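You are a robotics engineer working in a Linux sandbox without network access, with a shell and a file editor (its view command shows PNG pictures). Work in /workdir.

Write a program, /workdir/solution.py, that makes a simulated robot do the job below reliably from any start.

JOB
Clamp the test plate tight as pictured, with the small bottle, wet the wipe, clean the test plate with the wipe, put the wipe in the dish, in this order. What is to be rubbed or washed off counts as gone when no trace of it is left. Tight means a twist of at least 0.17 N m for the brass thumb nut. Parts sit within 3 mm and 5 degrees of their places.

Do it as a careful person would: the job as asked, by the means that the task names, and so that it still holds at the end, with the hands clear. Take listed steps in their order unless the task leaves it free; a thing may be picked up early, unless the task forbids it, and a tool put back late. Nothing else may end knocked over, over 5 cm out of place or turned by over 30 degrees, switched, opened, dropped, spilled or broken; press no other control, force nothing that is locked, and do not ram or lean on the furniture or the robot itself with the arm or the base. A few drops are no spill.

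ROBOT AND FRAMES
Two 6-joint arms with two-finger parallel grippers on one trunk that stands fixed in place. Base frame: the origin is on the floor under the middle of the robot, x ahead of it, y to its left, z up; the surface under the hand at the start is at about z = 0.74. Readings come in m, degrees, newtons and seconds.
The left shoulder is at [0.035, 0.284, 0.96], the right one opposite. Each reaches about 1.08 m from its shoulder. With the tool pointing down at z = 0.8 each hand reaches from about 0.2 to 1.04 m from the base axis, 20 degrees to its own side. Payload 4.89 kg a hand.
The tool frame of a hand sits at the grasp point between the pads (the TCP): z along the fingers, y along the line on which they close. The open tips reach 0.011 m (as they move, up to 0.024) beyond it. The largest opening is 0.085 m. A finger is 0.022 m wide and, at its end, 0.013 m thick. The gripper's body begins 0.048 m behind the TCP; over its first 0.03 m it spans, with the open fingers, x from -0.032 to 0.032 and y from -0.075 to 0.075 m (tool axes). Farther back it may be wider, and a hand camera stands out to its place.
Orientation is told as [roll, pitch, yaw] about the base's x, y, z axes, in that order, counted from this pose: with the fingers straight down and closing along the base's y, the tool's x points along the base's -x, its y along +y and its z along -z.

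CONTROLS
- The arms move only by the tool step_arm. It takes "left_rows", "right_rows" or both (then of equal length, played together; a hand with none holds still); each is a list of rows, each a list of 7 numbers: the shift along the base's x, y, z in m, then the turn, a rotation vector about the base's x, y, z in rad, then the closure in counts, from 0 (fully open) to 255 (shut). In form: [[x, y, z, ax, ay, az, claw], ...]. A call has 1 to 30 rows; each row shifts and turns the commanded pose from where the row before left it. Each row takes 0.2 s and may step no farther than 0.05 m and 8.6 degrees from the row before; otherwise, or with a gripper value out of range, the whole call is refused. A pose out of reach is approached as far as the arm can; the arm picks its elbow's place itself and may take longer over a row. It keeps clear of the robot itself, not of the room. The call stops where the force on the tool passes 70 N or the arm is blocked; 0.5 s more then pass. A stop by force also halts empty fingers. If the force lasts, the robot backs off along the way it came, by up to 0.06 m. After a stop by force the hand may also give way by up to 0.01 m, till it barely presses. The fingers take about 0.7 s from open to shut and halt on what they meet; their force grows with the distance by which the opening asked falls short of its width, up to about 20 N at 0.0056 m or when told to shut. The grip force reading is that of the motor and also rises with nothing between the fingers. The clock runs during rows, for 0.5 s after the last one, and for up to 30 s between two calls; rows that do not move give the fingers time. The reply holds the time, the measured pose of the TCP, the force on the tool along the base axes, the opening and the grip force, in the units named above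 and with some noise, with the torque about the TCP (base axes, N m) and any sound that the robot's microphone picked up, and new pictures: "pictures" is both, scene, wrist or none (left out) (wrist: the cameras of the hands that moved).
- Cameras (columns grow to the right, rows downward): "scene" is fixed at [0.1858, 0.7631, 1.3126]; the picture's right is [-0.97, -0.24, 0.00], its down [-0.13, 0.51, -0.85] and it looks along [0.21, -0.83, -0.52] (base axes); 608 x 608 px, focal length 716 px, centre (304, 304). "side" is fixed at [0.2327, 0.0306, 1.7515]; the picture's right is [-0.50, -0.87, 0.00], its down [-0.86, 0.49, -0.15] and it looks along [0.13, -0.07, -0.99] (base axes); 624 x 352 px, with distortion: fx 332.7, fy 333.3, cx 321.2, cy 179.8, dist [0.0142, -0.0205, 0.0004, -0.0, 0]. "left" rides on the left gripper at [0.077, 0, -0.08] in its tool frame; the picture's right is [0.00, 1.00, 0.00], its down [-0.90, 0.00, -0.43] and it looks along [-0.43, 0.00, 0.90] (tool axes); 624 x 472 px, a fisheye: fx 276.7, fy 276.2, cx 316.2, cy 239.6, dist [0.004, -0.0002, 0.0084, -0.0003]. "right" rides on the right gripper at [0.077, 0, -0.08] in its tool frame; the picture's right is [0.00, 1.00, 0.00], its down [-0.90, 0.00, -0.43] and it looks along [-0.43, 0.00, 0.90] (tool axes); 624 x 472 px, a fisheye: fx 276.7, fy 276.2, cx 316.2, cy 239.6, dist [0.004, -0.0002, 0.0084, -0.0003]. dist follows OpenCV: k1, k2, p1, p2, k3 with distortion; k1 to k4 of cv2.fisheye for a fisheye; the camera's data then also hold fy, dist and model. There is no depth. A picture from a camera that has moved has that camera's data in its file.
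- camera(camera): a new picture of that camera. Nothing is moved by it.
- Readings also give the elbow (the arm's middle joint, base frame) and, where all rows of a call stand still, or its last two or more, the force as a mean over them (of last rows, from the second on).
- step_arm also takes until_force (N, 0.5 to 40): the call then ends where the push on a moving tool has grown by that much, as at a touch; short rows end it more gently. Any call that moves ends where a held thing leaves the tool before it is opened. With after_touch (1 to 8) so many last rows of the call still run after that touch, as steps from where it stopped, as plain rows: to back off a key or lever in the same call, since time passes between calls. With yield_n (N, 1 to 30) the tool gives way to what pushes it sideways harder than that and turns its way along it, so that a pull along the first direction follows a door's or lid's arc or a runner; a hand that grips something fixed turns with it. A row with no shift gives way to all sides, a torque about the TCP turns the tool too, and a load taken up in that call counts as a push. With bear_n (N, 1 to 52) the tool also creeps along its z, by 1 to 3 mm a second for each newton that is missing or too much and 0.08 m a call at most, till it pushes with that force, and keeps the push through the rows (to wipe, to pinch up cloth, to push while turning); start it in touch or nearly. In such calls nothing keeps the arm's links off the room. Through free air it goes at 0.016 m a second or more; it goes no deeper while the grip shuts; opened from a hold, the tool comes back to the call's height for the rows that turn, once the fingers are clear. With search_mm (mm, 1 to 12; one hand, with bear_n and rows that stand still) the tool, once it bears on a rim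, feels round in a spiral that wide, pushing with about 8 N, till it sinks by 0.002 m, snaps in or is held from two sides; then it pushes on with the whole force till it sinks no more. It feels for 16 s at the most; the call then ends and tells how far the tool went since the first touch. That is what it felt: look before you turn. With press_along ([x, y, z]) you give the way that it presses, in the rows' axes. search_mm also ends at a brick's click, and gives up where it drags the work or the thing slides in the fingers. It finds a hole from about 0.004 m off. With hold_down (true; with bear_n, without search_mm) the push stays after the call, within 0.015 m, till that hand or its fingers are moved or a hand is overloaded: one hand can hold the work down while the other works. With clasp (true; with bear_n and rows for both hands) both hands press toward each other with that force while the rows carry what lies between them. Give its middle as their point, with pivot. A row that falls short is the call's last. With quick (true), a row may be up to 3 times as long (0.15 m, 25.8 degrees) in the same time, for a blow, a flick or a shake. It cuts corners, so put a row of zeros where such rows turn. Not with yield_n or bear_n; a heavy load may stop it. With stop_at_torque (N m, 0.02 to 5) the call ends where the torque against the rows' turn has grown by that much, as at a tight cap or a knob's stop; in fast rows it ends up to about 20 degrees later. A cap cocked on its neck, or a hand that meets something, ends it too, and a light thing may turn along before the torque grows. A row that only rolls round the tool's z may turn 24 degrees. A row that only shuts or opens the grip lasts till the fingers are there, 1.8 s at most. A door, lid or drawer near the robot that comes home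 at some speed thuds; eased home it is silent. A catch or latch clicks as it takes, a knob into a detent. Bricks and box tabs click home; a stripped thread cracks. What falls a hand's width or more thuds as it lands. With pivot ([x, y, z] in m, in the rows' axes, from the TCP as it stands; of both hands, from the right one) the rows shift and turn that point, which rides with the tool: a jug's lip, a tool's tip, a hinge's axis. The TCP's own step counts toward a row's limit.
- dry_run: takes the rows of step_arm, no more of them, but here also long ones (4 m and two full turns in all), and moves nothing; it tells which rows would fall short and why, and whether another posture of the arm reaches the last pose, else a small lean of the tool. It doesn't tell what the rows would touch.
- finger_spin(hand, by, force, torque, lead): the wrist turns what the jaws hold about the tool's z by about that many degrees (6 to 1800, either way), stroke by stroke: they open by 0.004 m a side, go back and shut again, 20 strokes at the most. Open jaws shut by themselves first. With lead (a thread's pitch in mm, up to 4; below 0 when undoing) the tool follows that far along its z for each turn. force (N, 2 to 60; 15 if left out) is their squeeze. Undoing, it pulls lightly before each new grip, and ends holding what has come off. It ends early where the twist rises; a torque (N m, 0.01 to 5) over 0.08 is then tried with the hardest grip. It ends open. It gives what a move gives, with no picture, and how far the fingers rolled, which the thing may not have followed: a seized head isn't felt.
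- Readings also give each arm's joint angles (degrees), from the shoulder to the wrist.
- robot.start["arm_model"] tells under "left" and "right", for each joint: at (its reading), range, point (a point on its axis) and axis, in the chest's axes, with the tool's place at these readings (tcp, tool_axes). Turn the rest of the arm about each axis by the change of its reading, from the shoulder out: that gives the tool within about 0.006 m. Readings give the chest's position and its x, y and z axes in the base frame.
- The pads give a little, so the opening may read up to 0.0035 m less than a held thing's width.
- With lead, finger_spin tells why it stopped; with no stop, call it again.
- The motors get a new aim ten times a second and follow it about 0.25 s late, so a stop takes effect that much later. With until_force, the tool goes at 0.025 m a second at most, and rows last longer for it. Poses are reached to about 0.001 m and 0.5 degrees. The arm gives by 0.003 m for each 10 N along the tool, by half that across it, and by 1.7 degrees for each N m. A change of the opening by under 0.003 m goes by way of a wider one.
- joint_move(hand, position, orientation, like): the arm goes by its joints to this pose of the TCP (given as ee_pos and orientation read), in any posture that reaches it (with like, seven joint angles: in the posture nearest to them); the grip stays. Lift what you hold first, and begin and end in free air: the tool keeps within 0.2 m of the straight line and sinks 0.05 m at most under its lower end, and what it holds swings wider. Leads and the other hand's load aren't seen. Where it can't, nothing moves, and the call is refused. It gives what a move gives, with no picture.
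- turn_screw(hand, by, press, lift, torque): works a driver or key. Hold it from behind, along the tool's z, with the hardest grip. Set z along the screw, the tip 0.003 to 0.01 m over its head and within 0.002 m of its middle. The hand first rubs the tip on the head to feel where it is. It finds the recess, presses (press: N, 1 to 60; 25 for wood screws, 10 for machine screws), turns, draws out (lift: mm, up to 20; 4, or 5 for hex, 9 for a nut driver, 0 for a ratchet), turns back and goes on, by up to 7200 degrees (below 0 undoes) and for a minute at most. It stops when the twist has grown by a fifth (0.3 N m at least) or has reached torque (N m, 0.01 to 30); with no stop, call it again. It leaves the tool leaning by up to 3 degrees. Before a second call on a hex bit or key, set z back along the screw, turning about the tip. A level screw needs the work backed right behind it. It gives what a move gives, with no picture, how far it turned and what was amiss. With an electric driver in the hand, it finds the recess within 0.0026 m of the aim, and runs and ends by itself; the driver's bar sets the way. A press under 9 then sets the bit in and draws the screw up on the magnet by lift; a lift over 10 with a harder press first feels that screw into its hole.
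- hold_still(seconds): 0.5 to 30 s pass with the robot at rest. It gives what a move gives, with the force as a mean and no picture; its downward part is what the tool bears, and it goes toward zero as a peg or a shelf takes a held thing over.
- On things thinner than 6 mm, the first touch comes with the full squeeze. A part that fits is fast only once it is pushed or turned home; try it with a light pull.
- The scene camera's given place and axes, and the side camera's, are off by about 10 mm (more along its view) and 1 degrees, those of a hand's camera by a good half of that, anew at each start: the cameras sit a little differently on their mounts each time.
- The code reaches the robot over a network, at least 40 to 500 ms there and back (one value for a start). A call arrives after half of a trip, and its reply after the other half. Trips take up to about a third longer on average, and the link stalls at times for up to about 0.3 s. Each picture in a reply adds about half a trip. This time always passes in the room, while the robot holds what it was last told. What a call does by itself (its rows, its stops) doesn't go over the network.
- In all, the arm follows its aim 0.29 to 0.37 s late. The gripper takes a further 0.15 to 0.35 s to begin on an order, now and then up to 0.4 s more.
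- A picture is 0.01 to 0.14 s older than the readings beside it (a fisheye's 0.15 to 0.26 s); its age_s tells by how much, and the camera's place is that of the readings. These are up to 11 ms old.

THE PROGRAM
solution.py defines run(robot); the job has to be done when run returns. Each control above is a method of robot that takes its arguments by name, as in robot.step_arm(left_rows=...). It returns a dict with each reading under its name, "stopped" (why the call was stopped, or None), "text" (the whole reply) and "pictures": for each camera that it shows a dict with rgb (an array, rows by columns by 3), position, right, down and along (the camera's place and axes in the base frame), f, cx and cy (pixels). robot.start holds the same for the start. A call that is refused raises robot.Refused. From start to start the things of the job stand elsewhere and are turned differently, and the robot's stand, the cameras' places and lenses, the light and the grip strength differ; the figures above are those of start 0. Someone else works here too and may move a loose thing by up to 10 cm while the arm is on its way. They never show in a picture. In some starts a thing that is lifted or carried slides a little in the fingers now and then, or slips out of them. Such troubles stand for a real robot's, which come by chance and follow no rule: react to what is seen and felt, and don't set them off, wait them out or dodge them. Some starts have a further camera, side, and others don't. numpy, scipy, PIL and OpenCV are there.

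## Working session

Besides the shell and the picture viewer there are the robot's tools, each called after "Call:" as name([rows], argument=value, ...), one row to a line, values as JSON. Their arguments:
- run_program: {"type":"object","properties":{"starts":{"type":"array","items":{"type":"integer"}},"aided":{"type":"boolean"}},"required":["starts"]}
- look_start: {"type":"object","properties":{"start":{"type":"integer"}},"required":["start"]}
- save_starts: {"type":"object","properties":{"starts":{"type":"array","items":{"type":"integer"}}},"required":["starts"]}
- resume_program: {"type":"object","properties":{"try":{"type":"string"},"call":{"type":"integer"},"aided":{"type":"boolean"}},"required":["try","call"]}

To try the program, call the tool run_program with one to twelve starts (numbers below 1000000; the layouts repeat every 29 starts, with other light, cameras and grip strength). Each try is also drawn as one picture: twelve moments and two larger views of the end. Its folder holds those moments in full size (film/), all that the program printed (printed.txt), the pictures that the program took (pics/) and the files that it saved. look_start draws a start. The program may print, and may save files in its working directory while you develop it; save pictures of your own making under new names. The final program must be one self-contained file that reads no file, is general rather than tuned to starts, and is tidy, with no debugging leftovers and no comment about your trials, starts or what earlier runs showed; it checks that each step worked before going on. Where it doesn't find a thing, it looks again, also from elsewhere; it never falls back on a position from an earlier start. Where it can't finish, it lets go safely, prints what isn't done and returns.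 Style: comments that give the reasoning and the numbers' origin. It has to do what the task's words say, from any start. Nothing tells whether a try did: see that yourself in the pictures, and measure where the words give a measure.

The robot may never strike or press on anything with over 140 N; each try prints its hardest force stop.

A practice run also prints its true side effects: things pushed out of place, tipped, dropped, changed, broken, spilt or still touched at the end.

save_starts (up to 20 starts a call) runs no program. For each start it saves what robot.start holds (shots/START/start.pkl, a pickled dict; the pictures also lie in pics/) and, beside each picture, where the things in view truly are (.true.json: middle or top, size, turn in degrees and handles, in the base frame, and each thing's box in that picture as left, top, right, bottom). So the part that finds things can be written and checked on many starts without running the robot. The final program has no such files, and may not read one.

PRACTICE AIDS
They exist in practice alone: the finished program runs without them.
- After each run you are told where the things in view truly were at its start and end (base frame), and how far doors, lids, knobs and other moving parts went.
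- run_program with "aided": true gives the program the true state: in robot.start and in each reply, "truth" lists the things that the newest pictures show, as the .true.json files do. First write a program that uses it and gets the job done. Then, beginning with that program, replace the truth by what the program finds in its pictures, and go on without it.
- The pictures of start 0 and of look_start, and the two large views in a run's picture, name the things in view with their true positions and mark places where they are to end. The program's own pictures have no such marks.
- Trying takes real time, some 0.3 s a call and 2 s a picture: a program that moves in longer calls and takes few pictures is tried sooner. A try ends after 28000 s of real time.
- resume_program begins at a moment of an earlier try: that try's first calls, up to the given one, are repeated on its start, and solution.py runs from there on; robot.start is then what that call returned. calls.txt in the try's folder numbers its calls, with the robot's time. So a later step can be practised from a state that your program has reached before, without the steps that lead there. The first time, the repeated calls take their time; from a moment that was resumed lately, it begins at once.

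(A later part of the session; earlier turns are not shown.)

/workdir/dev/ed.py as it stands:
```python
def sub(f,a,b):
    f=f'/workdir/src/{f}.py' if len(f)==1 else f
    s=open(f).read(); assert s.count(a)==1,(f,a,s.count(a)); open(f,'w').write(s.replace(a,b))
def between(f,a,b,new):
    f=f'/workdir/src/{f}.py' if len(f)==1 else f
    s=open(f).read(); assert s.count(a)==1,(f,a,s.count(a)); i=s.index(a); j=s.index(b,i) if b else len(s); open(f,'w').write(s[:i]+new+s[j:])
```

```bash
cd /workdir; ls; wc -l src/*.py dev/*; cat dev/build.sh; cat src/a.py
```

```text
__pycache__
dev
pics
runs
shots
solution.py
src
src_v1
start0
truth.txt
   143 src/a.py
   201 src/b.py
   249 src/c.py
   219 src/d.py
   323 src/e.py
   167 src/f.py
   193 src/g.py
   452 src/h.py
     6 dev/build.sh
    56 dev/cal1.py
    28 dev/cam.py
    11 dev/dbg.py
    24 dev/e1.py
    23 dev/e10.py
    27 dev/e11.py
     9 dev/e12.py
     9 dev/e13.py
    11 dev/e14.py
    12 dev/e15.py
    16 dev/e16.py
    22 dev/e17.py
    12 dev/e18.py
    36 dev/e19.py
    16 dev/e2.py
    15 dev/e3.py
    22 dev/e4.py
    12 dev/e5.py
    15 dev/e6.py
    16 dev/e7.py
    12 dev/e8.py
    20 dev/e9.py
     6 dev/ed.py
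     8 dev/ft.py
    22 dev/gaps.py
    25 dev/kin.py
   128 dev/kin.txt
    84 dev/kin_all.py
    30 dev/lay.py
     3 dev/lay3.py
    55 dev/lib0.py
    29 dev/m2.py
    18 dev/m3.py
    14 dev/mont.py
     8 dev/mos.py
    21 dev/ov.py
     8 dev/p1.py
    20 dev/p_head.py
     8 dev/pl.py
    11 dev/pm.py
     9 dev/pp.py
    19 dev/sim.py
    18 dev/t1.py
     9 dev/t10.py
    12 dev/t11.py
    24 dev/t12.py
    23 dev/t13.py
     9 dev/t14.py
     7 dev/t15.py
    15 dev/t16.py
    14 dev/t17.py
    14 dev/t18.py
    13 dev/t19.py
    34 dev/t2.py
    19 dev/t20.py
    24 dev/t21.py
     8 dev/t22.py
    12 dev/t23.py
    10 dev/t24.py
    16 dev/t25.py
    15 dev/t26.py
    25 dev/t3.py
    19 dev/t4.py
    16 dev/t5.py
     9 dev/t6.py
    10 dev/t7.py
     9 dev/t8.py
    36 dev/t9.py
     7 dev/tl.py
    11 dev/tr.py
    13 dev/vt.py
    43 dev/wrap.py
    12 dev/x_dose1.py
     7 dev/x_dose2.py
     6 dev/x_dose_head.py
    29 dev/x_drop.py
    19 dev/x_probe.py
    14 dev/x_stair.py
    13 dev/x_truth.py
     7 dev/x_wet.py
  3504 total
#!/bin/bash
# build.sh [plain | extra-file]
cd /workdir
cat src/[a-h].py > solution.py
if [ "$1" != plain ]; then [ -n "$1" ] && cat "$1" >> solution.py; cat dev/wrap.py >> solution.py; fi
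python3 -m py_compile solution.py && python3 -m pyflakes solution.py 2>/dev/null | head
"""Clamp the test plate, wet the wipe, clean the plate and put the wipe in the dish.

The clamp base is fixed to the table.  It is the frame for the whole job and the target on
which both hand cameras are calibrated.  Loose things are found by colour in top views made
from several pictures, and measured by fitting their edges to close pictures, also in the hand.
Lengths are in m and angles in degrees.  The sizes of things were measured on the parts; those
of the gripper come from its description.
"""
import contextlib
import itertools

import cv2
import numpy as np
from numpy.linalg import inv
from scipy import ndimage, spatial
from scipy.spatial.transform import Rotation

TABLE = 0.74


class Trouble(Exception):
    """A step went wrong; it may be tried again after a new look."""


# ---------------------------------------------------------------- frames

def frame(x=0.0, y=0.0, z=0.0, yaw=0.0, pitch=0.0, roll=0.0):
    """A frame as a 4 x 4 matrix.  Its first five numbers make a pose; hands never need to roll."""
    a, b, c = np.diag(np.radians([roll, pitch, yaw]))
    return twist([x, y, z, *c]) @ twist([0, 0, 0, *b]) @ twist([0, 0, 0, *a])


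def twist(v):
    """The frame of a shift v[:3] and a rotation vector v[3:] (rad)."""
    F = np.eye(4)
    F[:3, :3] = cv2.Rodrigues(np.array(v[3:], float))[0]
    F[:3, 3] = v[:3]
    return F


def step_between(A, B):
    """Shift and rotation vector, in the robot's axes, that lead from frame A to frame B."""
    return np.concatenate([B[:3, 3] - A[:3, 3], Rotation.from_matrix(B[:3, :3] @ A[:3, :3].T).as_rotvec()])


def stepped(A, step):
    B = twist(step)
    B[:3, :3] = B[:3, :3] @ A[:3, :3]
    B[:3, 3] += A[:3, 3]
    return B


def place(F, points):
    return np.asarray(points, float) @ F[:3, :3].T + F[:3, 3]


def local(F, points):
    return (np.asarray(points, float) - F[:3, 3]) @ F[:3, :3]


def yaw_of(F):
    # Read from the y axis, which stays level however the frame is pitched.
    return np.degrees(np.arctan2(-F[0, 1], F[1, 1]))


def pose_of(F):
    return np.array([*F[:3, 3], yaw_of(F), -np.degrees(np.arcsin(F[2, 0]))])


def raised(pose, by):
    return pose + np.array([0, 0, by, 0, 0])


def at_height(pose, z):
    return raised(pose, z - pose[2])


def subdivide(poses, shift, turn):
    """The poses that follow the first one in steps of at most shift (m) and turn (degrees)."""
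    out = []
    for a, b in itertools.pairwise(poses):
        count = int(np.ceil(max(np.linalg.norm((b - a)[:3]) / shift, np.linalg.norm((b - a)[3:]) / turn) - 1e-6))
        out += [a + (b - a) * (k + 1) / count for k in range(count)]
    return out


def wrap(angle, period=360.0):
    return (angle + period / 2) % period - period / 2


def apart(A, B):
    return np.hypot(*(A[:2, 3] - B[:2, 3]))


def ramp(x, low, high):
    return np.clip((x - low) / (high - low), 0, 1)


# ---------------------------------------------------------------- the gripper's shape

def claw_for(opening):
    """Closure count that gives this opening (measured on the gripper)."""
    return int(round(np.interp(opening, [0, 0.018, 0.035, 0.052, 0.085], [255, 200, 150, 100, 0])))


def tip_depth(opening):
    """How far the fingertips reach beyond the TCP; they swing forward as they shut."""
    return np.interp(opening, [0.025, 0.035, 0.052, 0.07, 0.085], [0.024, 0.0232, 0.0208, 0.0165, 0.011])


def gripper_balls(opening):
    """The gripper as balls (x, y, z, radius) in the hand frame.

    The hand frame sits at the TCP and is parallel to the robot's axes when the orientation
    reads zero: z leads back to the wrist, the fingers close along y, the camera is at -x.
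    """
    tip, pad = -tip_depth(opening), opening / 2
    balls = [(0, 0, 0.078, 0.032), (0, 0, 0.105, 0.04), (0, 0, 0.135, 0.04), (0, 0, 0.17, 0.042),
             (-0.084, 0, 0.094, 0.026), (-0.05, 0, 0.105, 0.032), (-0.035, 0, 0.135, 0.038),  # camera and bracket
             (0.035, 0, 0.1, 0.03), (0.03, 0, 0.125, 0.034)]  # the box across from it
    for side in (-1, 1):
        balls += [(x, side * (pad + 0.0065), tip + z, 0.0065)
                  for x in (-0.005, 0.005) for z in (0.005, 0.014, 0.023, 0.032, 0.041)]
        balls += [(x, side * (pad + y), tip + z, 0.011)
                  for x in (-0.007, 0.007) for y, z in ((0.011, 0.054), (0.023, 0.054))]
        balls += [(0, side * (0.046 + pad / 4), 0.062, 0.018), (0, side * 0.046, 0.085, 0.018),
                  (0, side * (0.018 + pad / 2), tip + 0.074, 0.018)]
    return np.array(balls)


def carried(F, balls):
    return np.c_[place(F, balls[:, :3]), balls[:, 3]]


def gap(balls, blocks):
    """The least distance between balls and blocks; a block is a frame, half sizes and a rounding."""
    return min(((np.linalg.norm(np.maximum(abs(local(F, balls[:, :3])) - half, 0), axis=1) - balls[:, 3]).min()
                - radius for F, half, radius in blocks), default=1.0)


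def swept(poses, balls):
    """The balls of a hand at many places on its way through the poses."""
    return np.concatenate([carried(frame(*pose), balls) for pose in [poses[0], *subdivide(poses, 0.015, 8)]])
```

```bash
cd /workdir; cat src/d.py
```

```text
# ---------------------------------------------------------------- an arm and its hand

class Arm:
    """The kinematics of an arm, from the robot's own description of it."""

    def __init__(self, start, side):
        model, chest, tool = start["arm_model"][side], np.eye(4), np.eye(4)
        chest[:3, :3], chest[:3, 3] = np.transpose(start["chest axes"]), start["chest position"]
        tool[:3, :3], tool[:3, 3] = np.transpose(model["tool_axes"]) * [-1, 1, -1], model["tcp"]
        self.used = np.any(model["axis"], 1)
        self.rest, self.hand = np.radians(model["at"])[self.used], chest @ tool
        self.points = place(chest, model["point"])[self.used]
        self.axes = np.array(model["axis"])[self.used] @ chest[:3, :3].T
        # Keep 4 degrees from each stop, the elbow from lying straight or folding onto the
        # body, and the wrist's middle joint 28 degrees from where two axes line up.
        self.limits = np.array(model["range"])[self.used] + [4, -4]
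        self.limits[2], self.limits[4] = (15, 153), (28, 152)

    def forward(self, joints):
        """The hand's frame, and a point on each joint's axis and its direction."""
        T, points, axes = np.eye(4), [], []
        for point, axis, turn in zip(self.points, self.axes, joints - self.rest):
            points.append(place(T, point))
            axes.append(T[:3, :3] @ axis)
            link = twist([0, 0, 0, *axis * turn])
            link[:3, 3] = point - link[:3, :3] @ point
            T = T @ link
        return T @ self.hand, np.array(points), np.array(axes)

    def solve(self, pose, joints):
        """Joints near the given ones that reach the pose (damped Newton steps), or None."""
        goal = frame(*pose)
        for _ in range(16):
            F, points, axes = self.forward(joints)
            miss = step_between(F, goal)
            if abs(miss).max() < 0.002:
                return joints
            J = np.r_[np.cross(axes, F[:3, 3] - points).T, axes.T]
            step = J.T @ np.linalg.solve(J @ J.T + 1e-5 * np.eye(6), miss)
            joints = joints + step * min(1, 0.6 / abs(step).max())
        return None

    def excess(self, joints):
        """How far each joint is beyond its limits."""
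        return abs(np.clip(np.degrees(joints), *self.limits.T) - np.degrees(joints))

    def allows(self, joints, blocks, excess=0.0):
        """Whether the joints are within their limits and the links, as balls of 0.065 m, are clear."""
        if joints is None or np.any(self.excess(joints) > excess):
            return False
        F, points, _ = self.forward(joints)
        links = [*np.linspace(points[2], points[3], 5), points[4], place(F, [0, 0, 0.242])]
        return gap(np.c_[links, np.full(len(links), 0.065)], blocks) > 0.005

    def strain(self, pose):
        """A cost that grows as the wrist, 0.242 m behind the TCP, comes close to the shoulder or the trunk."""
        wrist = place(frame(*pose), [0, 0, 0.242])
        return ramp(0.35 - np.hypot(*(wrist - self.points[0])[:2]), 0, 0.08) + ramp(0.3 - wrist[0], 0, 0.1)

    def posture(self, pose, blocks):
        """The joints at this pose, or None.  The last joint has under a full turn, so they are unique."""
        joints = self.rest
        for share in (0, 0.5, 1) if abs(pose[4]) > 20 else (1,):
            solved = self.solve(pose * [1, 1, 1, 1, share], joints)
            joints = joints if solved is None and share < 1 else solved
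        if joints is not None:
            joints = np.r_[joints[:-1], wrap(joints[-1], 2 * np.pi)]
        return joints if self.allows(joints, blocks) else None

    def follow(self, poses, joints, blocks):
        """The joints at the end of a way through the poses, or None if the arm can't take it."""
        excess = 1.5 * self.excess(joints)  # a joint that has strayed must be let back
        for pose in subdivide(poses, 0.08, 25):
            joints = self.solve(pose, joints)
            if not self.allows(joints, blocks, excess):
                return None
        return joints


class Hand:
    """Moves one hand and keeps its readings, its camera's calibration and what it holds."""

    def __init__(self, robot, side):
        self.robot, self.side, self.arm = robot, side, Arm(robot.start, side)
        self.sign = 1 if side == "left" else -1
        self.mount, self.bias, self.tint, self.brightness, self.base = np.eye(4), np.zeros(2), None, None, None
        self.claw, self.load, self.hold, self.release, self.sounds = 0, None, None, None, ""
        self.note(robot.start)
        self.forget_aim()

    def note(self, reply):
        self.reply = reply
        self.frame = frame(*reply[self.side + "_ee_pos"], *reply[self.side + "_orientation"][::-1])
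        self.joints = np.radians(reply[self.side + "_joint angles"])[self.arm.used]
        self.opening, self.grip = reply[self.side + "_opening"], reply[self.side + "_finger_force"]
        self.sounds += str(reply.get("heard", ""))
        if self.load and "left the tool" in (reply.get("stopped") or ""):
            self.load.lose(self.frame @ self.hold)
            self.load = None

    def forget_aim(self):
        # Rows count from the commanded pose, which can't be read.  The hand lands some 0.3 mm
        # and 0.15 degrees round it, so it is tracked here and corrected by a running mean.
        self.aim, self.landings = self.frame.copy(), 0

    @property
    def pose(self):
        return pose_of(self.aim)

    def view(self):
        return View(self.reply["pictures"][self.side], self, self.frame, self.opening)

    def from_here(self, poses):
        """The present pose and the given ones, with whole turns taken out of the first step."""
        turns = poses[0][3] - self.pose[3] - wrap(poses[0][3] - self.pose[3])
        return [self.pose] + [np.subtract(pose, [0, 0, 0, turns, 0]) for pose in poses]

    def steps(self, poses, shift, turn):
        frames = [self.aim] + [frame(*pose) for pose in subdivide(self.from_here(poses), shift, turn)]
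        return [step_between(A, B) for A, B in itertools.pairwise(frames)]

    def reaches(self, poses):
        """The robot's own word on a way; it also knows its trunk and the other arm."""
        for coarse in (1, 1.5, 2.5, 4):
            steps = self.steps(poses, 0.15 * coarse, 40 * coarse)
            if len(steps) <= 30:
                break
        try:
            reply = self.robot.dry_run(**{self.side + "_rows": [[*step.tolist(), self.claw] for step in steps]})
        except self.robot.Refused:
            return True  # too long to ask about; the way has passed this program's own checks
        return "fall short" not in reply["text"]

    def play(self, steps, claws=None, look=False, **options):
        """Send rows.  Tells whether they ended at a touch that was asked for."""
        claws = [self.claw] * len(steps) if claws is None else claws
        self.claw = claws[-1]
        rows = [[*map(float, step), int(claw)] for step, claw in zip(steps, claws)]
        # The arm is 0.37 s late and a picture 0.26 s old at most; two rows more let both catch up.
        rows += [[0.0] * 6 + [int(self.claw)]] * (2 if look else 0)
        while rows:
            part, rows = rows[:30], rows[30:]
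            pictures = {"pictures": "wrist"} if look and not rows else {}
            self.note(self.robot.step_arm(**{self.side + "_rows": part}, **pictures, **options))
            for row in part:
                self.aim = stepped(self.aim, row[:6])
            stopped = self.reply["stopped"] or ""
            if "as much as was asked" in stopped:
                way = np.array(part[0][:3]) / np.linalg.norm(part[0][:3])
                self.aim[:3, 3] += way * (way @ (self.frame - self.aim)[:3, 3])
                return True
            if stopped or "bear_n" in options or "out of reach" in self.reply["text"]:
                self.forget_aim()
            if stopped or "out of reach" in self.reply["text"]:
                raise Trouble(stopped or f"the {self.side} hand fell short")
        return False

    def move(self, *poses, claw=None, pace=0.045, look=False):
        """Go through the poses in straight lines, at most pace m in each row."""
        self.claw = self.claw if claw is None else claw
        steps = self.steps(poses, pace, min(8, 250 * pace)) or [np.zeros(6)]
        self.play(steps, look=look)
        # The motors ignore a change of aim under 1 mm or 0.5 degrees, so only larger ones teach anything.
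        fresh = np.repeat([np.linalg.norm(steps[-1][:3]) > 0.004, np.linalg.norm(steps[-1][3:]) > 0.025], 3)
        self.landings = np.minimum(self.landings + fresh, 6)
        self.aim = stepped(self.aim, step_between(self.aim, self.frame) * fresh / np.maximum(self.landings, 1))

    def lift(self, by, **options):
        self.move(raised(self.pose, by), **options)

    def lower(self, depth, force=2.5, pace=0.001):
        """Go straight down, gently; tells whether something was touched on the way."""
        count = max(1, int(np.ceil(depth / pace)))
        return self.play([[0, 0, -depth / count, 0, 0, 0]] * count, until_force=force)

    def set_claw(self, claw, look=False):
        self.play([np.zeros(6)], [claw], look)

    def close(self, claws):
        """Close by these counts, one in each row, and remember the opening that lets go again."""
        self.release = self.claw
        self.play(np.zeros((len(claws), 6)), claws)

    def gather(self, waist):
        """Close on cloth, with the fingertips pressed on the ground, in steps of about 10 mm.

        Bunched flat, it pushes back at this waist.  If it arches up, the fingers close on till it does.
        """
        self.release = self.claw
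        for opening in [*np.linspace(self.opening, waist, int((self.opening - waist) / 0.01) + 2),
                        *np.arange(waist - 0.004, 0.002, -0.004)]:
            # Cloth that only gives way can be reported as lost; whether it is held shows on lifting.
            with contextlib.suppress(Trouble):
                self.play(np.zeros((3, 6)), [claw_for(opening)] * 3, bear_n=4)
            print("DBG gather", self.opening, self.grip)
            if opening <= waist and self.grip > 2.2:
                break
        self.lift(0.003)

    def open(self, opening=None):
        self.load, claw, self.release = None, claw_for(opening) if opening else self.release, None
        self.set_claw(claw)

    def take(self, thing):
        """Note that the thing is between the fingers, and try it with a light pull: no part weighs over 3 N."""
        self.load, self.hold = thing, inv(self.frame) @ thing.frame
        if self.play([[0, 0, 0.002, 0, 0, 0]] * 4, until_force=6):
            raise Trouble(f"the {thing.name} is held fast")

    def backed(self, by):
        """The pose farther back along the fingers."""
        return pose_of(self.aim @ frame(z=by))

    def balls(self, opening=None):
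        """The gripper and what it holds, as balls in the hand frame."""
        balls = gripper_balls(self.opening if opening is None else opening)
        return balls if self.load is None else np.r_[balls, carried(self.hold, self.load.balls)]
```

```bash
cd /workdir; cat src/e.py
```

```text
# ---------------------------------------------------------------- looking and getting about

HIGH = 0.97  # a TCP height at which the fingertips pass 30 mm over the bottle, the tallest loose thing


class Room:
    """What is known of the work place, and how a hand looks at it and moves through it.

    One hand works at a time; the other waits at the side.
    """

    def __init__(self, robot):
        self.robot, self.hands = robot, [Hand(robot, "right"), Hand(robot, "left")]
        self.hand = self.hands[0]
        self.base, self.plate, self.head_bar, self.tail_bar = make_base(), make_plate(), make_head_bar(), make_tail_bar()
        self.bottle, self.wipe, self.dish, self.nuts = make_bottle(), make_wipe(), make_dish(), [make_nut(), make_nut()]
        # What stands out best comes first, as each find hides its place from the later searches.
        self.things = [self.bottle, self.tail_bar, self.plate, self.dish, self.wipe, self.head_bar, *self.nuts]
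        self.whim, self.dice = 0.0, np.random.default_rng(0)

    def on_base(self, *pose):
        return self.base.frame @ frame(*pose)

    # ----- obstacles

    def furniture(self, *wanted):
        """The leaflet's leaning stand (wherever along the bench it is), the wall and the scrap tray.

        The stand's foot is 0.27 m or more behind the base's middle, and behind any thing that is wanted.
        """
        foot = max([0.27] + [local(self.base.frame, place(thing.frame, thing.balls[:, :3]))[:, 0].max() + 0.02
                             for thing in wanted if thing and thing.frame is not None])
        return [(self.on_base(foot, 0.06, 0, 0, 36) @ frame(0.02, 0, 0.165), (0.02, 0.34, 0.165), 0),
                (self.on_base(0.63, 0, 0), (0.1, 2, 2), 0), (self.on_base(0.05, 0.505, 0), (0.15, 0.07, 0.035), 0)]

    def blocks(self, *left_out):
        things = [thing for thing in [self.base, *self.things] if thing not in left_out]
        return [block for thing in things for block in thing.blocks()] + self.furniture(*left_out)

    def tall_blocks(self, *left_out):
        """What the links of an arm could meet."""
        table = (self.on_base(0, 0, -0.02), (2, 2, 0.02), 0)
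        return [table] + self.furniture() + ([] if self.bottle in left_out else self.bottle.blocks())

    def blockers(self, thing, level=0.0):
        """What may hide a thing that rests at this level above the table."""
        out = self.base.blocks()[:1] if level < BASE_TOP / 2 else []
        if self.hand.load not in (None, thing):
            out += self.hand.load.blocks(self.hand.frame @ self.hand.hold)
        for other in self.things:
            if other is not thing and other is not self.hand.load and other.frame is not None:
                if other is not self.plate and other.frame[2, 3] + other.size[2] > TABLE + level + 0.002:
                    out += [(other.frame @ frame(z=0.011), other.size / 2, 0)] if other is self.dish else other.blocks()
        return out

    # ----- ways

    def route(self, hand, start, goal, joints, balls, floor, left_out=()):
        """A way up, across and down, at the lowest clear height from floor on, and the joints at its end.

        Failing that, a higher way may take the forearm over the bottle, and a lower one reaches farther out.
        """
        blocks, short = self.blocks(*left_out), wrap(goal[3] - start[3])
        for lowest, via, turn in itertools.product(dict.fromkeys((floor, HIGH + 0.1, 0)), (False, True),
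                                                   (short, short - np.copysign(360, short))):
            end = np.r_[goal[:3], start[3] + turn, goal[4]]
            middle = [np.r_[self.on_base(0.03)[:3, 3], (start[3:] + end[3:]) / 2]] if via else []
            # The way slants to an end that lies higher.
            for z in np.arange(max(min(start[2], end[2]), lowest), 1.2, 0.02):
                across = [at_height(pose, max(z, pose[2])) for pose in (start, *middle, end)]
                if gap(swept(across, balls), blocks) > 0.015:
                    arrived = hand.arm.follow([start, *across, end], joints, self.tall_blocks(*left_out))
                    if arrived is not None:
                        return [*across, end], arrived
                    break
        return None, None

    def travel(self, goal, floor=None, **options):
        """Take the working hand to a pose.  Loads stay low, so that a slip does little harm."""
        hand = self.hand
        if floor is None:
            floor = 0 if hand.load or np.hypot(*(goal - hand.pose)[:2]) < 0.03 else HIGH
        way, _ = self.route(hand, hand.pose, goal, hand.joints, hand.balls(), floor, [hand.load])
        if way is None:
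            raise Trouble(f"the {hand.side} hand has no clear way")
        hand.move(*way, **options)

    def use(self, hand):
        """Let this hand work, after the other has gone to its side."""
        if hand is not self.hand:
            self.park()
            self.hand = hand
            # The two arms' readings differ by some tenths of a mm, so each has its own base.
            self.base.frame = self.base.frame if hand.base is None else hand.base

    def park(self):
        aside = np.array([0.38, 0.55 * self.hand.sign, 1.15, 0, 0])
        if apart(self.hand.frame, frame(*aside)) > 0.01:
            self.travel(aside, claw=0)

    def choose(self, options, left_out=()):
        """The cheapest option that its arm can do, or None; that hand then is the working one.

        An option is a cost, a hand, legs and a note for the caller.  A leg is a list of poses
        that the hand goes through; from leg to leg it travels.  After a failure the costs
        are blurred, so that the next attempt goes another way.
        """
        options = sorted(options, key=lambda option: option[0] + self.whim * self.dice.random()
                         + 0.25 * (option[1] is not self.hand))
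        links, known, refusals = self.tall_blocks(*left_out), {}, 0

        def key(hand, leg):
            return hand.side, np.round(leg, 3).tobytes()

        def in_reach(hand, leg):
            if key(hand, leg) not in known:
                joints = hand.arm.posture(leg[0], links)
                known[key(hand, leg)] = joints is not None and hand.arm.follow(leg, joints, links) is not None
            return known[key(hand, leg)]

        def accepted(hand, legs):
            way = self.whole_way(hand, legs, left_out)
            if way:
                self.use(hand)
            return bool(way) and hand.reaches(way)

        for _, hand, legs, note in options:
            if refusals < 40 and all(in_reach(hand, leg) for leg in legs):
                if accepted(hand, legs):
                    return legs, note
                # Options share legs, so it pays to find out which ones are to blame.
                known.update({key(hand, leg): len(legs) > 1 and accepted(hand, [leg]) for leg in legs})
                print("DBG refused", hand.side, [(leg[0].round(2).tolist(), known[key(hand, leg)]) for leg in legs])
                refusals += 1
        return None, None

    def whole_way(self, hand, legs, left_out):
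        way, joints = [hand.pose], hand.joints
        for leg in legs:
            more, joints = self.route(hand, way[-1], leg[0], joints, gripper_balls(0.04), HIGH, left_out)
            if more is None:
                return None
            leg = [pose + more[-1] - leg[0] for pose in leg]
            way, joints = way + more + leg[1:], hand.arm.follow(leg, joints, self.tall_blocks(*left_out))
            if joints is None:
                return None
        return way[1:]

    def room_at(self, leg, balls, blocks):
        """The clearance along a leg and on the way straight down to it."""
        return gap(swept([raised(leg[0], 0.18), *leg], balls), blocks)

    # ----- looking

    def look(self, *poses, **options):
        """A picture from the working hand, after it has gone through these poses."""
        self.hand.move(*poses or [self.hand.pose], look=True, **options)
        return self.last_view()

    def last_view(self):
        view = self.hand.view()
        view.balance(self.base.frame)
        return view

    def look_down(self, F, height, hands=None):
        """A picture of a spot from the given height over it, with the hand turned as little as may be."""
        options, blocks = [], self.blocks()
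        for hand, yaw, more in itertools.product(hands or self.hands, range(-180, 180, 30), (0, 0.05, 0.1, 0.15)):
            # The camera sits 0.077 m behind the TCP and the fingers hide what lies ahead of it.
            pose = pose_of(frame(*F[:3, 3], yaw) @ frame(0.03, 0, height + more))
            if self.room_at([pose], gripper_balls(0.085), blocks) > 0.015:
                options.append((abs(wrap(yaw - hand.pose[3])) / 720 + 4 * more, hand, [[pose]], None))
        legs, _ = self.choose(options)
        if legs is None:
            raise Trouble("no place to look from")
        self.travel(legs[0][0], claw=0, look=True)
        return self.last_view()

    def find_base(self):
        """Find the base in pictures from high up, before the table's colour is known."""
        views = []
        for x, y in ((0.42, 0.22), (0.58, 0.2), (0.4, 0.32)):
            for hand in self.hands:
                hand.move(at_height(hand.pose, 1.1), np.array([x, y * hand.sign, 1.1, 0, 0]), claw=0, look=True)
                views.append(hand.view())
                views[-1].table_colour = np.percentile(views[-1].rgb.mean(2)[views[-1].free_pixels() > 0], 85)
            for score, F in likely_places(self.base, views, (frame(z=TABLE), (0.15, 0.95), (-0.45, 0.45)), [], 0.008):
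                # The floor beside the table is dark too, but it has no such edges.
                fits = [fit(self.base.edges, F, [view], [0.03, 0.03, 0.02, 0, 0, 0.1], 0.02) for view in views]
                F, quality = max(fits, key=lambda result: result[1])
                if score > 0.3 and quality > 0.6:
                    # The studs are on the side away from the robot.
                    self.base.frame = frame(*F[:2, 3], TABLE, wrap(yaw_of(F), 180))
                    for view in views:
                        view.balance(self.base.frame)
                    return views
        raise Trouble("the base is not to be seen")

    def survey(self, hand):
        """Pictures of the whole work place; the first ones of a hand also calibrate its camera."""
        self.use(hand)
        views, s = [], hand.sign
        for x, y, z, yaw in ((0.05, 0.22, 0.26, 0), (0.16, 0.15, 0.29, 0), (0.03, -0.04, 0.24, -80),
                             (0.05, 0, 0.24, 0), (0.03, 0.04, 0.24, 80)):
            blur = self.whim * self.dice.uniform(-0.05, 0.05, 2)
            pose = pose_of(self.on_base(x + blur[0], y * s + blur[1], z, yaw * s))
            if self.choose([(0, hand, [[pose]], None)])[0]:
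                self.travel(pose, claw=0, look=True)
                views.append(self.last_view())
        if hand.base is None:
            self.calibrate(views, 0.025)
        return views

    def calibrate(self, views, reach):
        """Fit the camera's mount, given to about 6 mm and 0.6 degrees, together with the base's place."""
        # The camera's given place is off against the tool's reading by a constant 1 mm or so.
        # Turning the hand tells that from its lever; the ridge term holds both where it hasn't turned.
        A = np.concatenate([np.c_[view.hand_frame[:2, :2], np.eye(2)] for view in views])
        b = np.concatenate([(view.given - view.hand_frame @ frame(-0.077))[:2, 3] for view in views])
        self.hand.bias = np.linalg.solve(A.T @ A + 0.003 * np.eye(4), A.T @ b)[2:]
        spread = [0.05, 0.05, 0, 0, 0, 0.2] + [0.01] * 3 + [0.02] * 3
        F, before = self.base.frame, self.hand.mount
        for window in (reach, 0.002):
            F, quality = fit(self.base.edges, F, views, spread, window, self.blockers(self.base, BASE_TOP))
        print(f"DBG calibrate {self.hand.side} q={quality:.2f} base {pose_of(F).round(4)} bias {(self.hand.bias * 1e3).round(2)}")
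        if quality < 0.7:
            self.hand.mount = before
            raise Trouble("the base's edges don't fit the pictures")
        self.hand.base = self.base.frame = F

    def find(self, thing, views, near=None, least=0.0):
        """Search the views for a thing, on the table and on the base, everywhere or near a frame.

        Its frame becomes None unless a find has more merit than least; a clear one has 0.6 to 0.95.
        """
        results = []
        for level in (0, BASE_TOP):
            limits = np.array([(-0.18, 0.38), (-0.42, 0.5)] if level == 0 else [(-0.2, 0.2), (-0.24, 0.24)])
            if near is not None:
                middle, reach = local(self.base.frame, near[:3, 3])[:2, None], 0.12 + thing.size[0] / 2
                limits = np.clip(limits, middle - reach, middle + reach)
            if np.diff(limits).min() > 0.03 and (level == 0 or max(results)[0] < 0.6):
                # A plate that is wedged under the base sinks out of sight up to 0.1 m from it.
                beside_base = (lambda x, y: (abs(x) < 0.2) & (abs(y) < 0.235)) if thing is self.plate else None
                merit, F = search(thing, views, (self.on_base(0, 0, level), *limits), self.blockers(thing, level),
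                                  doubtful=None if level else beside_base)
                twins = [nut.frame for nut in self.nuts if thing in self.nuts and nut is not thing]
                if F is not None and all(other is None or apart(F, other) > 0.015 for other in twins):
                    # What lies on the base has its middle over it.
                    if level == 0 or np.all(abs(local(self.base.frame, F[:3, 3])) < self.base.size / 2 + 0.01):
                        results.append((merit, level, F))
            results.append((least, -1 - level, None))
        merit, _, thing.frame = max(results, key=lambda result: result[0])
        print(f"DBG find {thing.name} merit {merit:.2f}", None if thing.frame is None else pose_of(thing.frame).round(4))

    def locate(self, *things):
        """Make sure that the places of these things are known, with new surveys if need be."""
        views = []
        for thing in self.things:
            if thing.frame is None and thing.hint is not None:
                near, thing.hint = thing.hint, None
                self.find(thing, [self.look_down(near, 0.26)], near)
        for hand in sorted(self.hands, key=lambda hand: hand is not self.hand):
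            if any(thing.frame is None for thing in things):
                views += self.survey(hand)
                for thing in self.things:
                    if thing.frame is None:
                        self.find(thing, views)
        for thing in things:
            if thing.frame is None:
                raise Trouble(f"the {thing.name} is not to be seen")

    def check(self, thing, view, leeway=0.008):
        """Measure a thing again in a close picture; it is a trouble if it isn't where it was."""
        before = thing.frame
        F, quality = thing.settle(before, [view], self.blockers(thing, before[2, 3] - TABLE))
        print(f"DBG check {thing.name} q={quality:.2f} moved {(local(before, F[:3, 3]) * 1e3).round(1)} {wrap(yaw_of(F) - yaw_of(before)):.2f}")
        if quality > (0.75 if thing is self.plate else 0.5):
            thing.frame = F
        else:
            self.find(thing, [view], before, 0.45)
        if thing.frame is None:
            thing.lose(before)
        if thing.frame is None or apart(thing.frame, before) > leeway:
            raise Trouble(f"the {thing.name} is not where it was")
        if thing is not self.bottle:
            # Keep calling the same end x, so that a planned grip stays the same.
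            turn = wrap(yaw_of(thing.frame) - yaw_of(before))
            thing.frame = thing.frame @ frame(yaw=(wrap(turn, thing.period) if thing.period else 0) - turn)
            if abs(wrap(yaw_of(thing.frame) - yaw_of(before))) > 6:
                raise Trouble(f"the {thing.name} has been turned")

    def look_at(self, thing, height, hands=None):
        """Measure a thing from above, where it is best seen; gives the picture."""
        self.locate(thing)
        view = self.look_down(thing.frame, height, hands)
        self.check(thing, view, 0.05)
        return view

    def get_acquainted(self):
        """Find the base, calibrate both cameras and find all loose things."""
        views = self.find_base()
        self.hand = self.hands[1]
        for hand in self.hands:
            own = self.survey(hand)
            if self.bottle.frame is None:
                self.find(self.bottle, own + [view for view in views if view.hand is hand])
            if self.bottle.frame is not None:
                # Views from close by pin down the camera's shift, which far ones mix up with its turn.
                for y, yaw in ((0.03, 70), (0.03, -70), (0, 0)):
                    pose = pose_of(self.on_base(0, y, 0.1, yaw * hand.sign))
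                    if self.room_at([pose], gripper_balls(0.085), self.blocks()) > 0.04:
                        if self.choose([(0, hand, [[pose]], None)])[0]:
                            self.travel(pose, look=True)
                            own.append(self.last_view())
                self.calibrate(own, 0.002)
            views += own
        for thing in self.things:
            thing.frame = None
        for thing in self.things:
            self.find(thing, views)
```

```bash
cd /workdir; cat src/f.py
```

```text
# ---------------------------------------------------------------- picking up and fitting parts

def cramped(room):
    """The cost of little clearance: 1 where things touch, 0 from 10 mm on."""
    return 1 - ramp(room, 0, 0.01)


class Handling(Room):
    """Picking things up, measuring them in the hand and setting them down."""

    def __init__(self, robot):
        super().__init__(robot)
        self.strength = 0.0  # the hardest grip, as read on the parts

    def plan(self, thing, grips, endings):
        """Choose a hand, a grip and an ending for a thing; the bottle is moved if it is in the way.

        A grip is a cost, the hand's frame in the thing's frame and the width there; endings(grip)
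        gives a cost, a leg and a note for each way to finish.  Gives the grip, the opening, the
        leg and the note.
        """
        self.locate(thing, self.bottle)
        for left_out in ([thing], [thing, self.bottle], [thing]):
            around, tall, options, rooms = self.blocks(*left_out), self.tall_blocks(*left_out)[1:], [], {}
            bottle = [] if self.bottle in left_out else self.bottle.blocks()
            for (cost, grip, width), slack in itertools.product(grips, (0.012, 0.006)):
                opening = min(width + slack, 0.085)
                pick, balls = pose_of(thing.frame @ grip), gripper_balls(opening)
                room = self.room_at([pick], balls, around)
                # Fingers may brush a low thing, but the bottle tips and its lid swings at a touch.
                fits = room > -0.002 and self.room_at([pick], balls, bottle) > 0.004 + 0.01 * self.whim
                for more, leg, note in endings(grip) if fits else []:
                    key = np.round(leg, 3).tobytes()
                    if key not in rooms:
                        rooms[key] = self.room_at(leg, balls, tall)
                    if rooms[key] > 0.003:
                        total = cost + more + 2 * cramped(room) + cramped(rooms[key] / 2) + 0.4 * (slack < 0.01)
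                        options += [(total + hand.arm.strain(pick) + hand.arm.strain(leg[0]), hand,
                                     [[raised(pick, 0.12), pick], leg], (grip, opening, leg, note))
                                    for hand in self.hands]
            legs, choice = self.choose(options, left_out)
            if legs and self.bottle in left_out:
                self.shift_bottle(np.concatenate([swept(leg, gripper_balls(choice[1])) for leg in legs]))
            elif legs:
                print(f"DBG plan {thing.name} {self.hand.side} pick {legs[0][1].round(3)} put {legs[1][0].round(3)} open {choice[1]:.3f}")
                return choice
            elif self.bottle in left_out:
                break
        raise Trouble(f"no way to take the {thing.name}")

    def approach(self, thing, grip, opening):
        """Come down to 35 mm over a grip, and look twice on the way: someone may have moved the thing."""
        self.travel(raised(pose_of(thing.frame @ grip), 0.12), claw=claw_for(opening), look=True)
        self.check(thing, self.last_view())
        self.check(thing, self.look(raised(pose_of(thing.frame @ grip), 0.035)))

    def pick(self, thing, grip, opening):
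        hand = self.hand
        self.approach(thing, grip, opening)
        hand.move(raised(pose_of(thing.frame @ grip), 0.026))
        if hand.lower(0.026, force=4, pace=0.003):
            raise Trouble(f"the fingers met something beside the {thing.name}")
        hand.close([255])
        self.strength = max(self.strength, hand.grip)
        hand.take(thing)
        hand.lift(0.022, pace=0.01, look=True)
        self.measure_hold()

    def measure_hold(self):
        """Fit the held thing in the last picture.  Between flat pads it can slide and swing, but hardly turn."""
        hand, view = self.hand, self.last_view()
        thing, F = hand.load, hand.frame @ hand.hold
        # One picture can't tell how far off a small round thing is, so its height is taken as known.
        spread = [0.01, 0.002, 0.004, 0.01, 0.1, 0.02] if thing.period else [0.003, 0.003]
        for reach in (0.003, 0.008, 0.016):
            fitted, quality = fit(thing.edges, F, [view], spread, reach)
            if quality > 0.5:
                hand.hold = inv(hand.frame) @ fitted
                print(f"DBG hold {thing.name} q={quality:.2f} reach {reach} {(hand.hold[:3, 3] * 1e3).round(1)} {pose_of(hand.hold)[3:].round(2)} roll {np.degrees(hand.hold[2, 1]):.2f} op {hand.opening} f {hand.grip}")
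                return
        print(f"DBG hold {thing.name} q={quality:.2f} FAILED")
        raise Trouble(f"the {thing.name} is not in the fingers as it should be")

    def pose_for(self, F, anchor=(0, 0, 0)):
        """The hand's pose that brings what it holds to the frame F, exactly so at the anchor point."""
        pose = pose_of(F @ inv(self.hand.hold))
        pose[:3] += place(F, anchor) - place(frame(*pose) @ self.hand.hold, anchor)
        return pose

    def line_up(self, pose):
        """Go to a pose and see that the turn is right within 0.15 degrees, which is 0.3 mm at a bar's end."""
        hand = self.hand
        for _ in range(5):
            hand.move(pose + [0, 0, 0.006, 2, 0], pose)
            if not hand.load.period or abs(wrap(yaw_of(hand.frame) - pose[3])) < 0.15:
                break

    def thread(self, target, anchor, entry, depth, enough):
        """Lower the held part over its studs, whose tops are entry m above the target frame.

        It is on once it has sunk enough (m) below their tops; it goes depth (m) below them at most.
        The holes have about 0.5 mm of play, so a miss is followed by tries in a widening spiral.
        """
        hand, thing = self.hand, self.hand.load
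        self.travel(self.pose_for(target @ frame(z=entry + 0.006), anchor), look=True)
        for attempt in range(16):
            self.measure_hold()
            radius, angle = 0.0004 * np.sqrt(max(attempt - 1, 0)), 2.4 * attempt
            aside = frame(radius * np.cos(angle), radius * np.sin(angle), entry + 0.004)
            self.line_up(self.pose_for(target @ aside, anchor))
            touched = hand.lower(0.004 + depth)
            sunk = target[2, 3] + entry - place(hand.frame @ hand.hold, anchor)[2]
            if 0.002 < sunk < enough:
                # It has entered and only rubs on the studs.
                print(f"DBG push on from {sunk * 1e3:.1f}")
                hand.lower(depth - sunk, force=6)
                sunk = target[2, 3] + entry - place(hand.frame @ hand.hold, anchor)[2]
            print(f"DBG thread {thing.name} try {attempt} touched {touched} sunk {sunk * 1e3:.1f} at {(local(target, place(hand.frame @ hand.hold, anchor)) * 1e3).round(2)} yaw {wrap(yaw_of(hand.frame @ hand.hold) - yaw_of(target)):.2f} F {hand.reply[hand.side + '_ft_force']}")
            if sunk > enough:
                return
            if not thing.period:
                # An early touch tells what a picture can't: the nut has slid down in the fingers.
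                hand.hold[2, 3] += sunk
            hand.lift(0.006 + max(sunk, 0), look=True)
        raise Trouble(f"the {thing.name} doesn't go on")

    def let_go(self, F, opening=None):
        """Open the fingers and draw them back; F is where the thing should now be."""
        hand, thing = self.hand, self.hand.load
        thing.frame = F
        hand.open(opening)
        hand.move(hand.backed(0.08 if thing is self.bottle else 0.04), pace=0.012)

    def set_down(self, F):
        """Set the held thing down by touch, as it may have slid in the fingers."""
        self.travel(raised(self.pose_for(F), 0.015))
        self.hand.lower(0.04, force=2, pace=0.002)
        self.let_go(F)

    def recover(self):
        """After a trouble: put back what is held, and get the hand up and clear."""
        hand, thing = self.hand, self.hand.load
        hand.forget_aim()
        if thing:
            self.set_down(thing.frame)
            thing.lose(thing.frame)
        elif hand.pose[2] < TABLE + 0.15:
            if hand.release is not None:
                hand.open()
            if hand.arm.follow([hand.pose, hand.backed(0.08)], hand.joints, []) is not None:
                with contextlib.suppress(Trouble):
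                    hand.move(hand.backed(0.08), pace=0.02)
        hand.release = None

    def press(self, F, force):
        """Press on a spot with the shut fingertips; gives the height at which it holds, counted from F."""
        hand, over = self.hand, raised(pose_of(F), tip_depth(0) + 0.02)
        self.travel(over, claw=255)
        hand.lower(0.03, force=2)
        hand.lower(0.02, force=force)
        hand.lift(0.001)
        height = hand.frame[2, 3] - tip_depth(0) - F[2, 3]
        print(f"DBG press height {height * 1e3:.1f} F {hand.reply[hand.side + '_ft_force']}")
        hand.lift(0.04)
        return height
```

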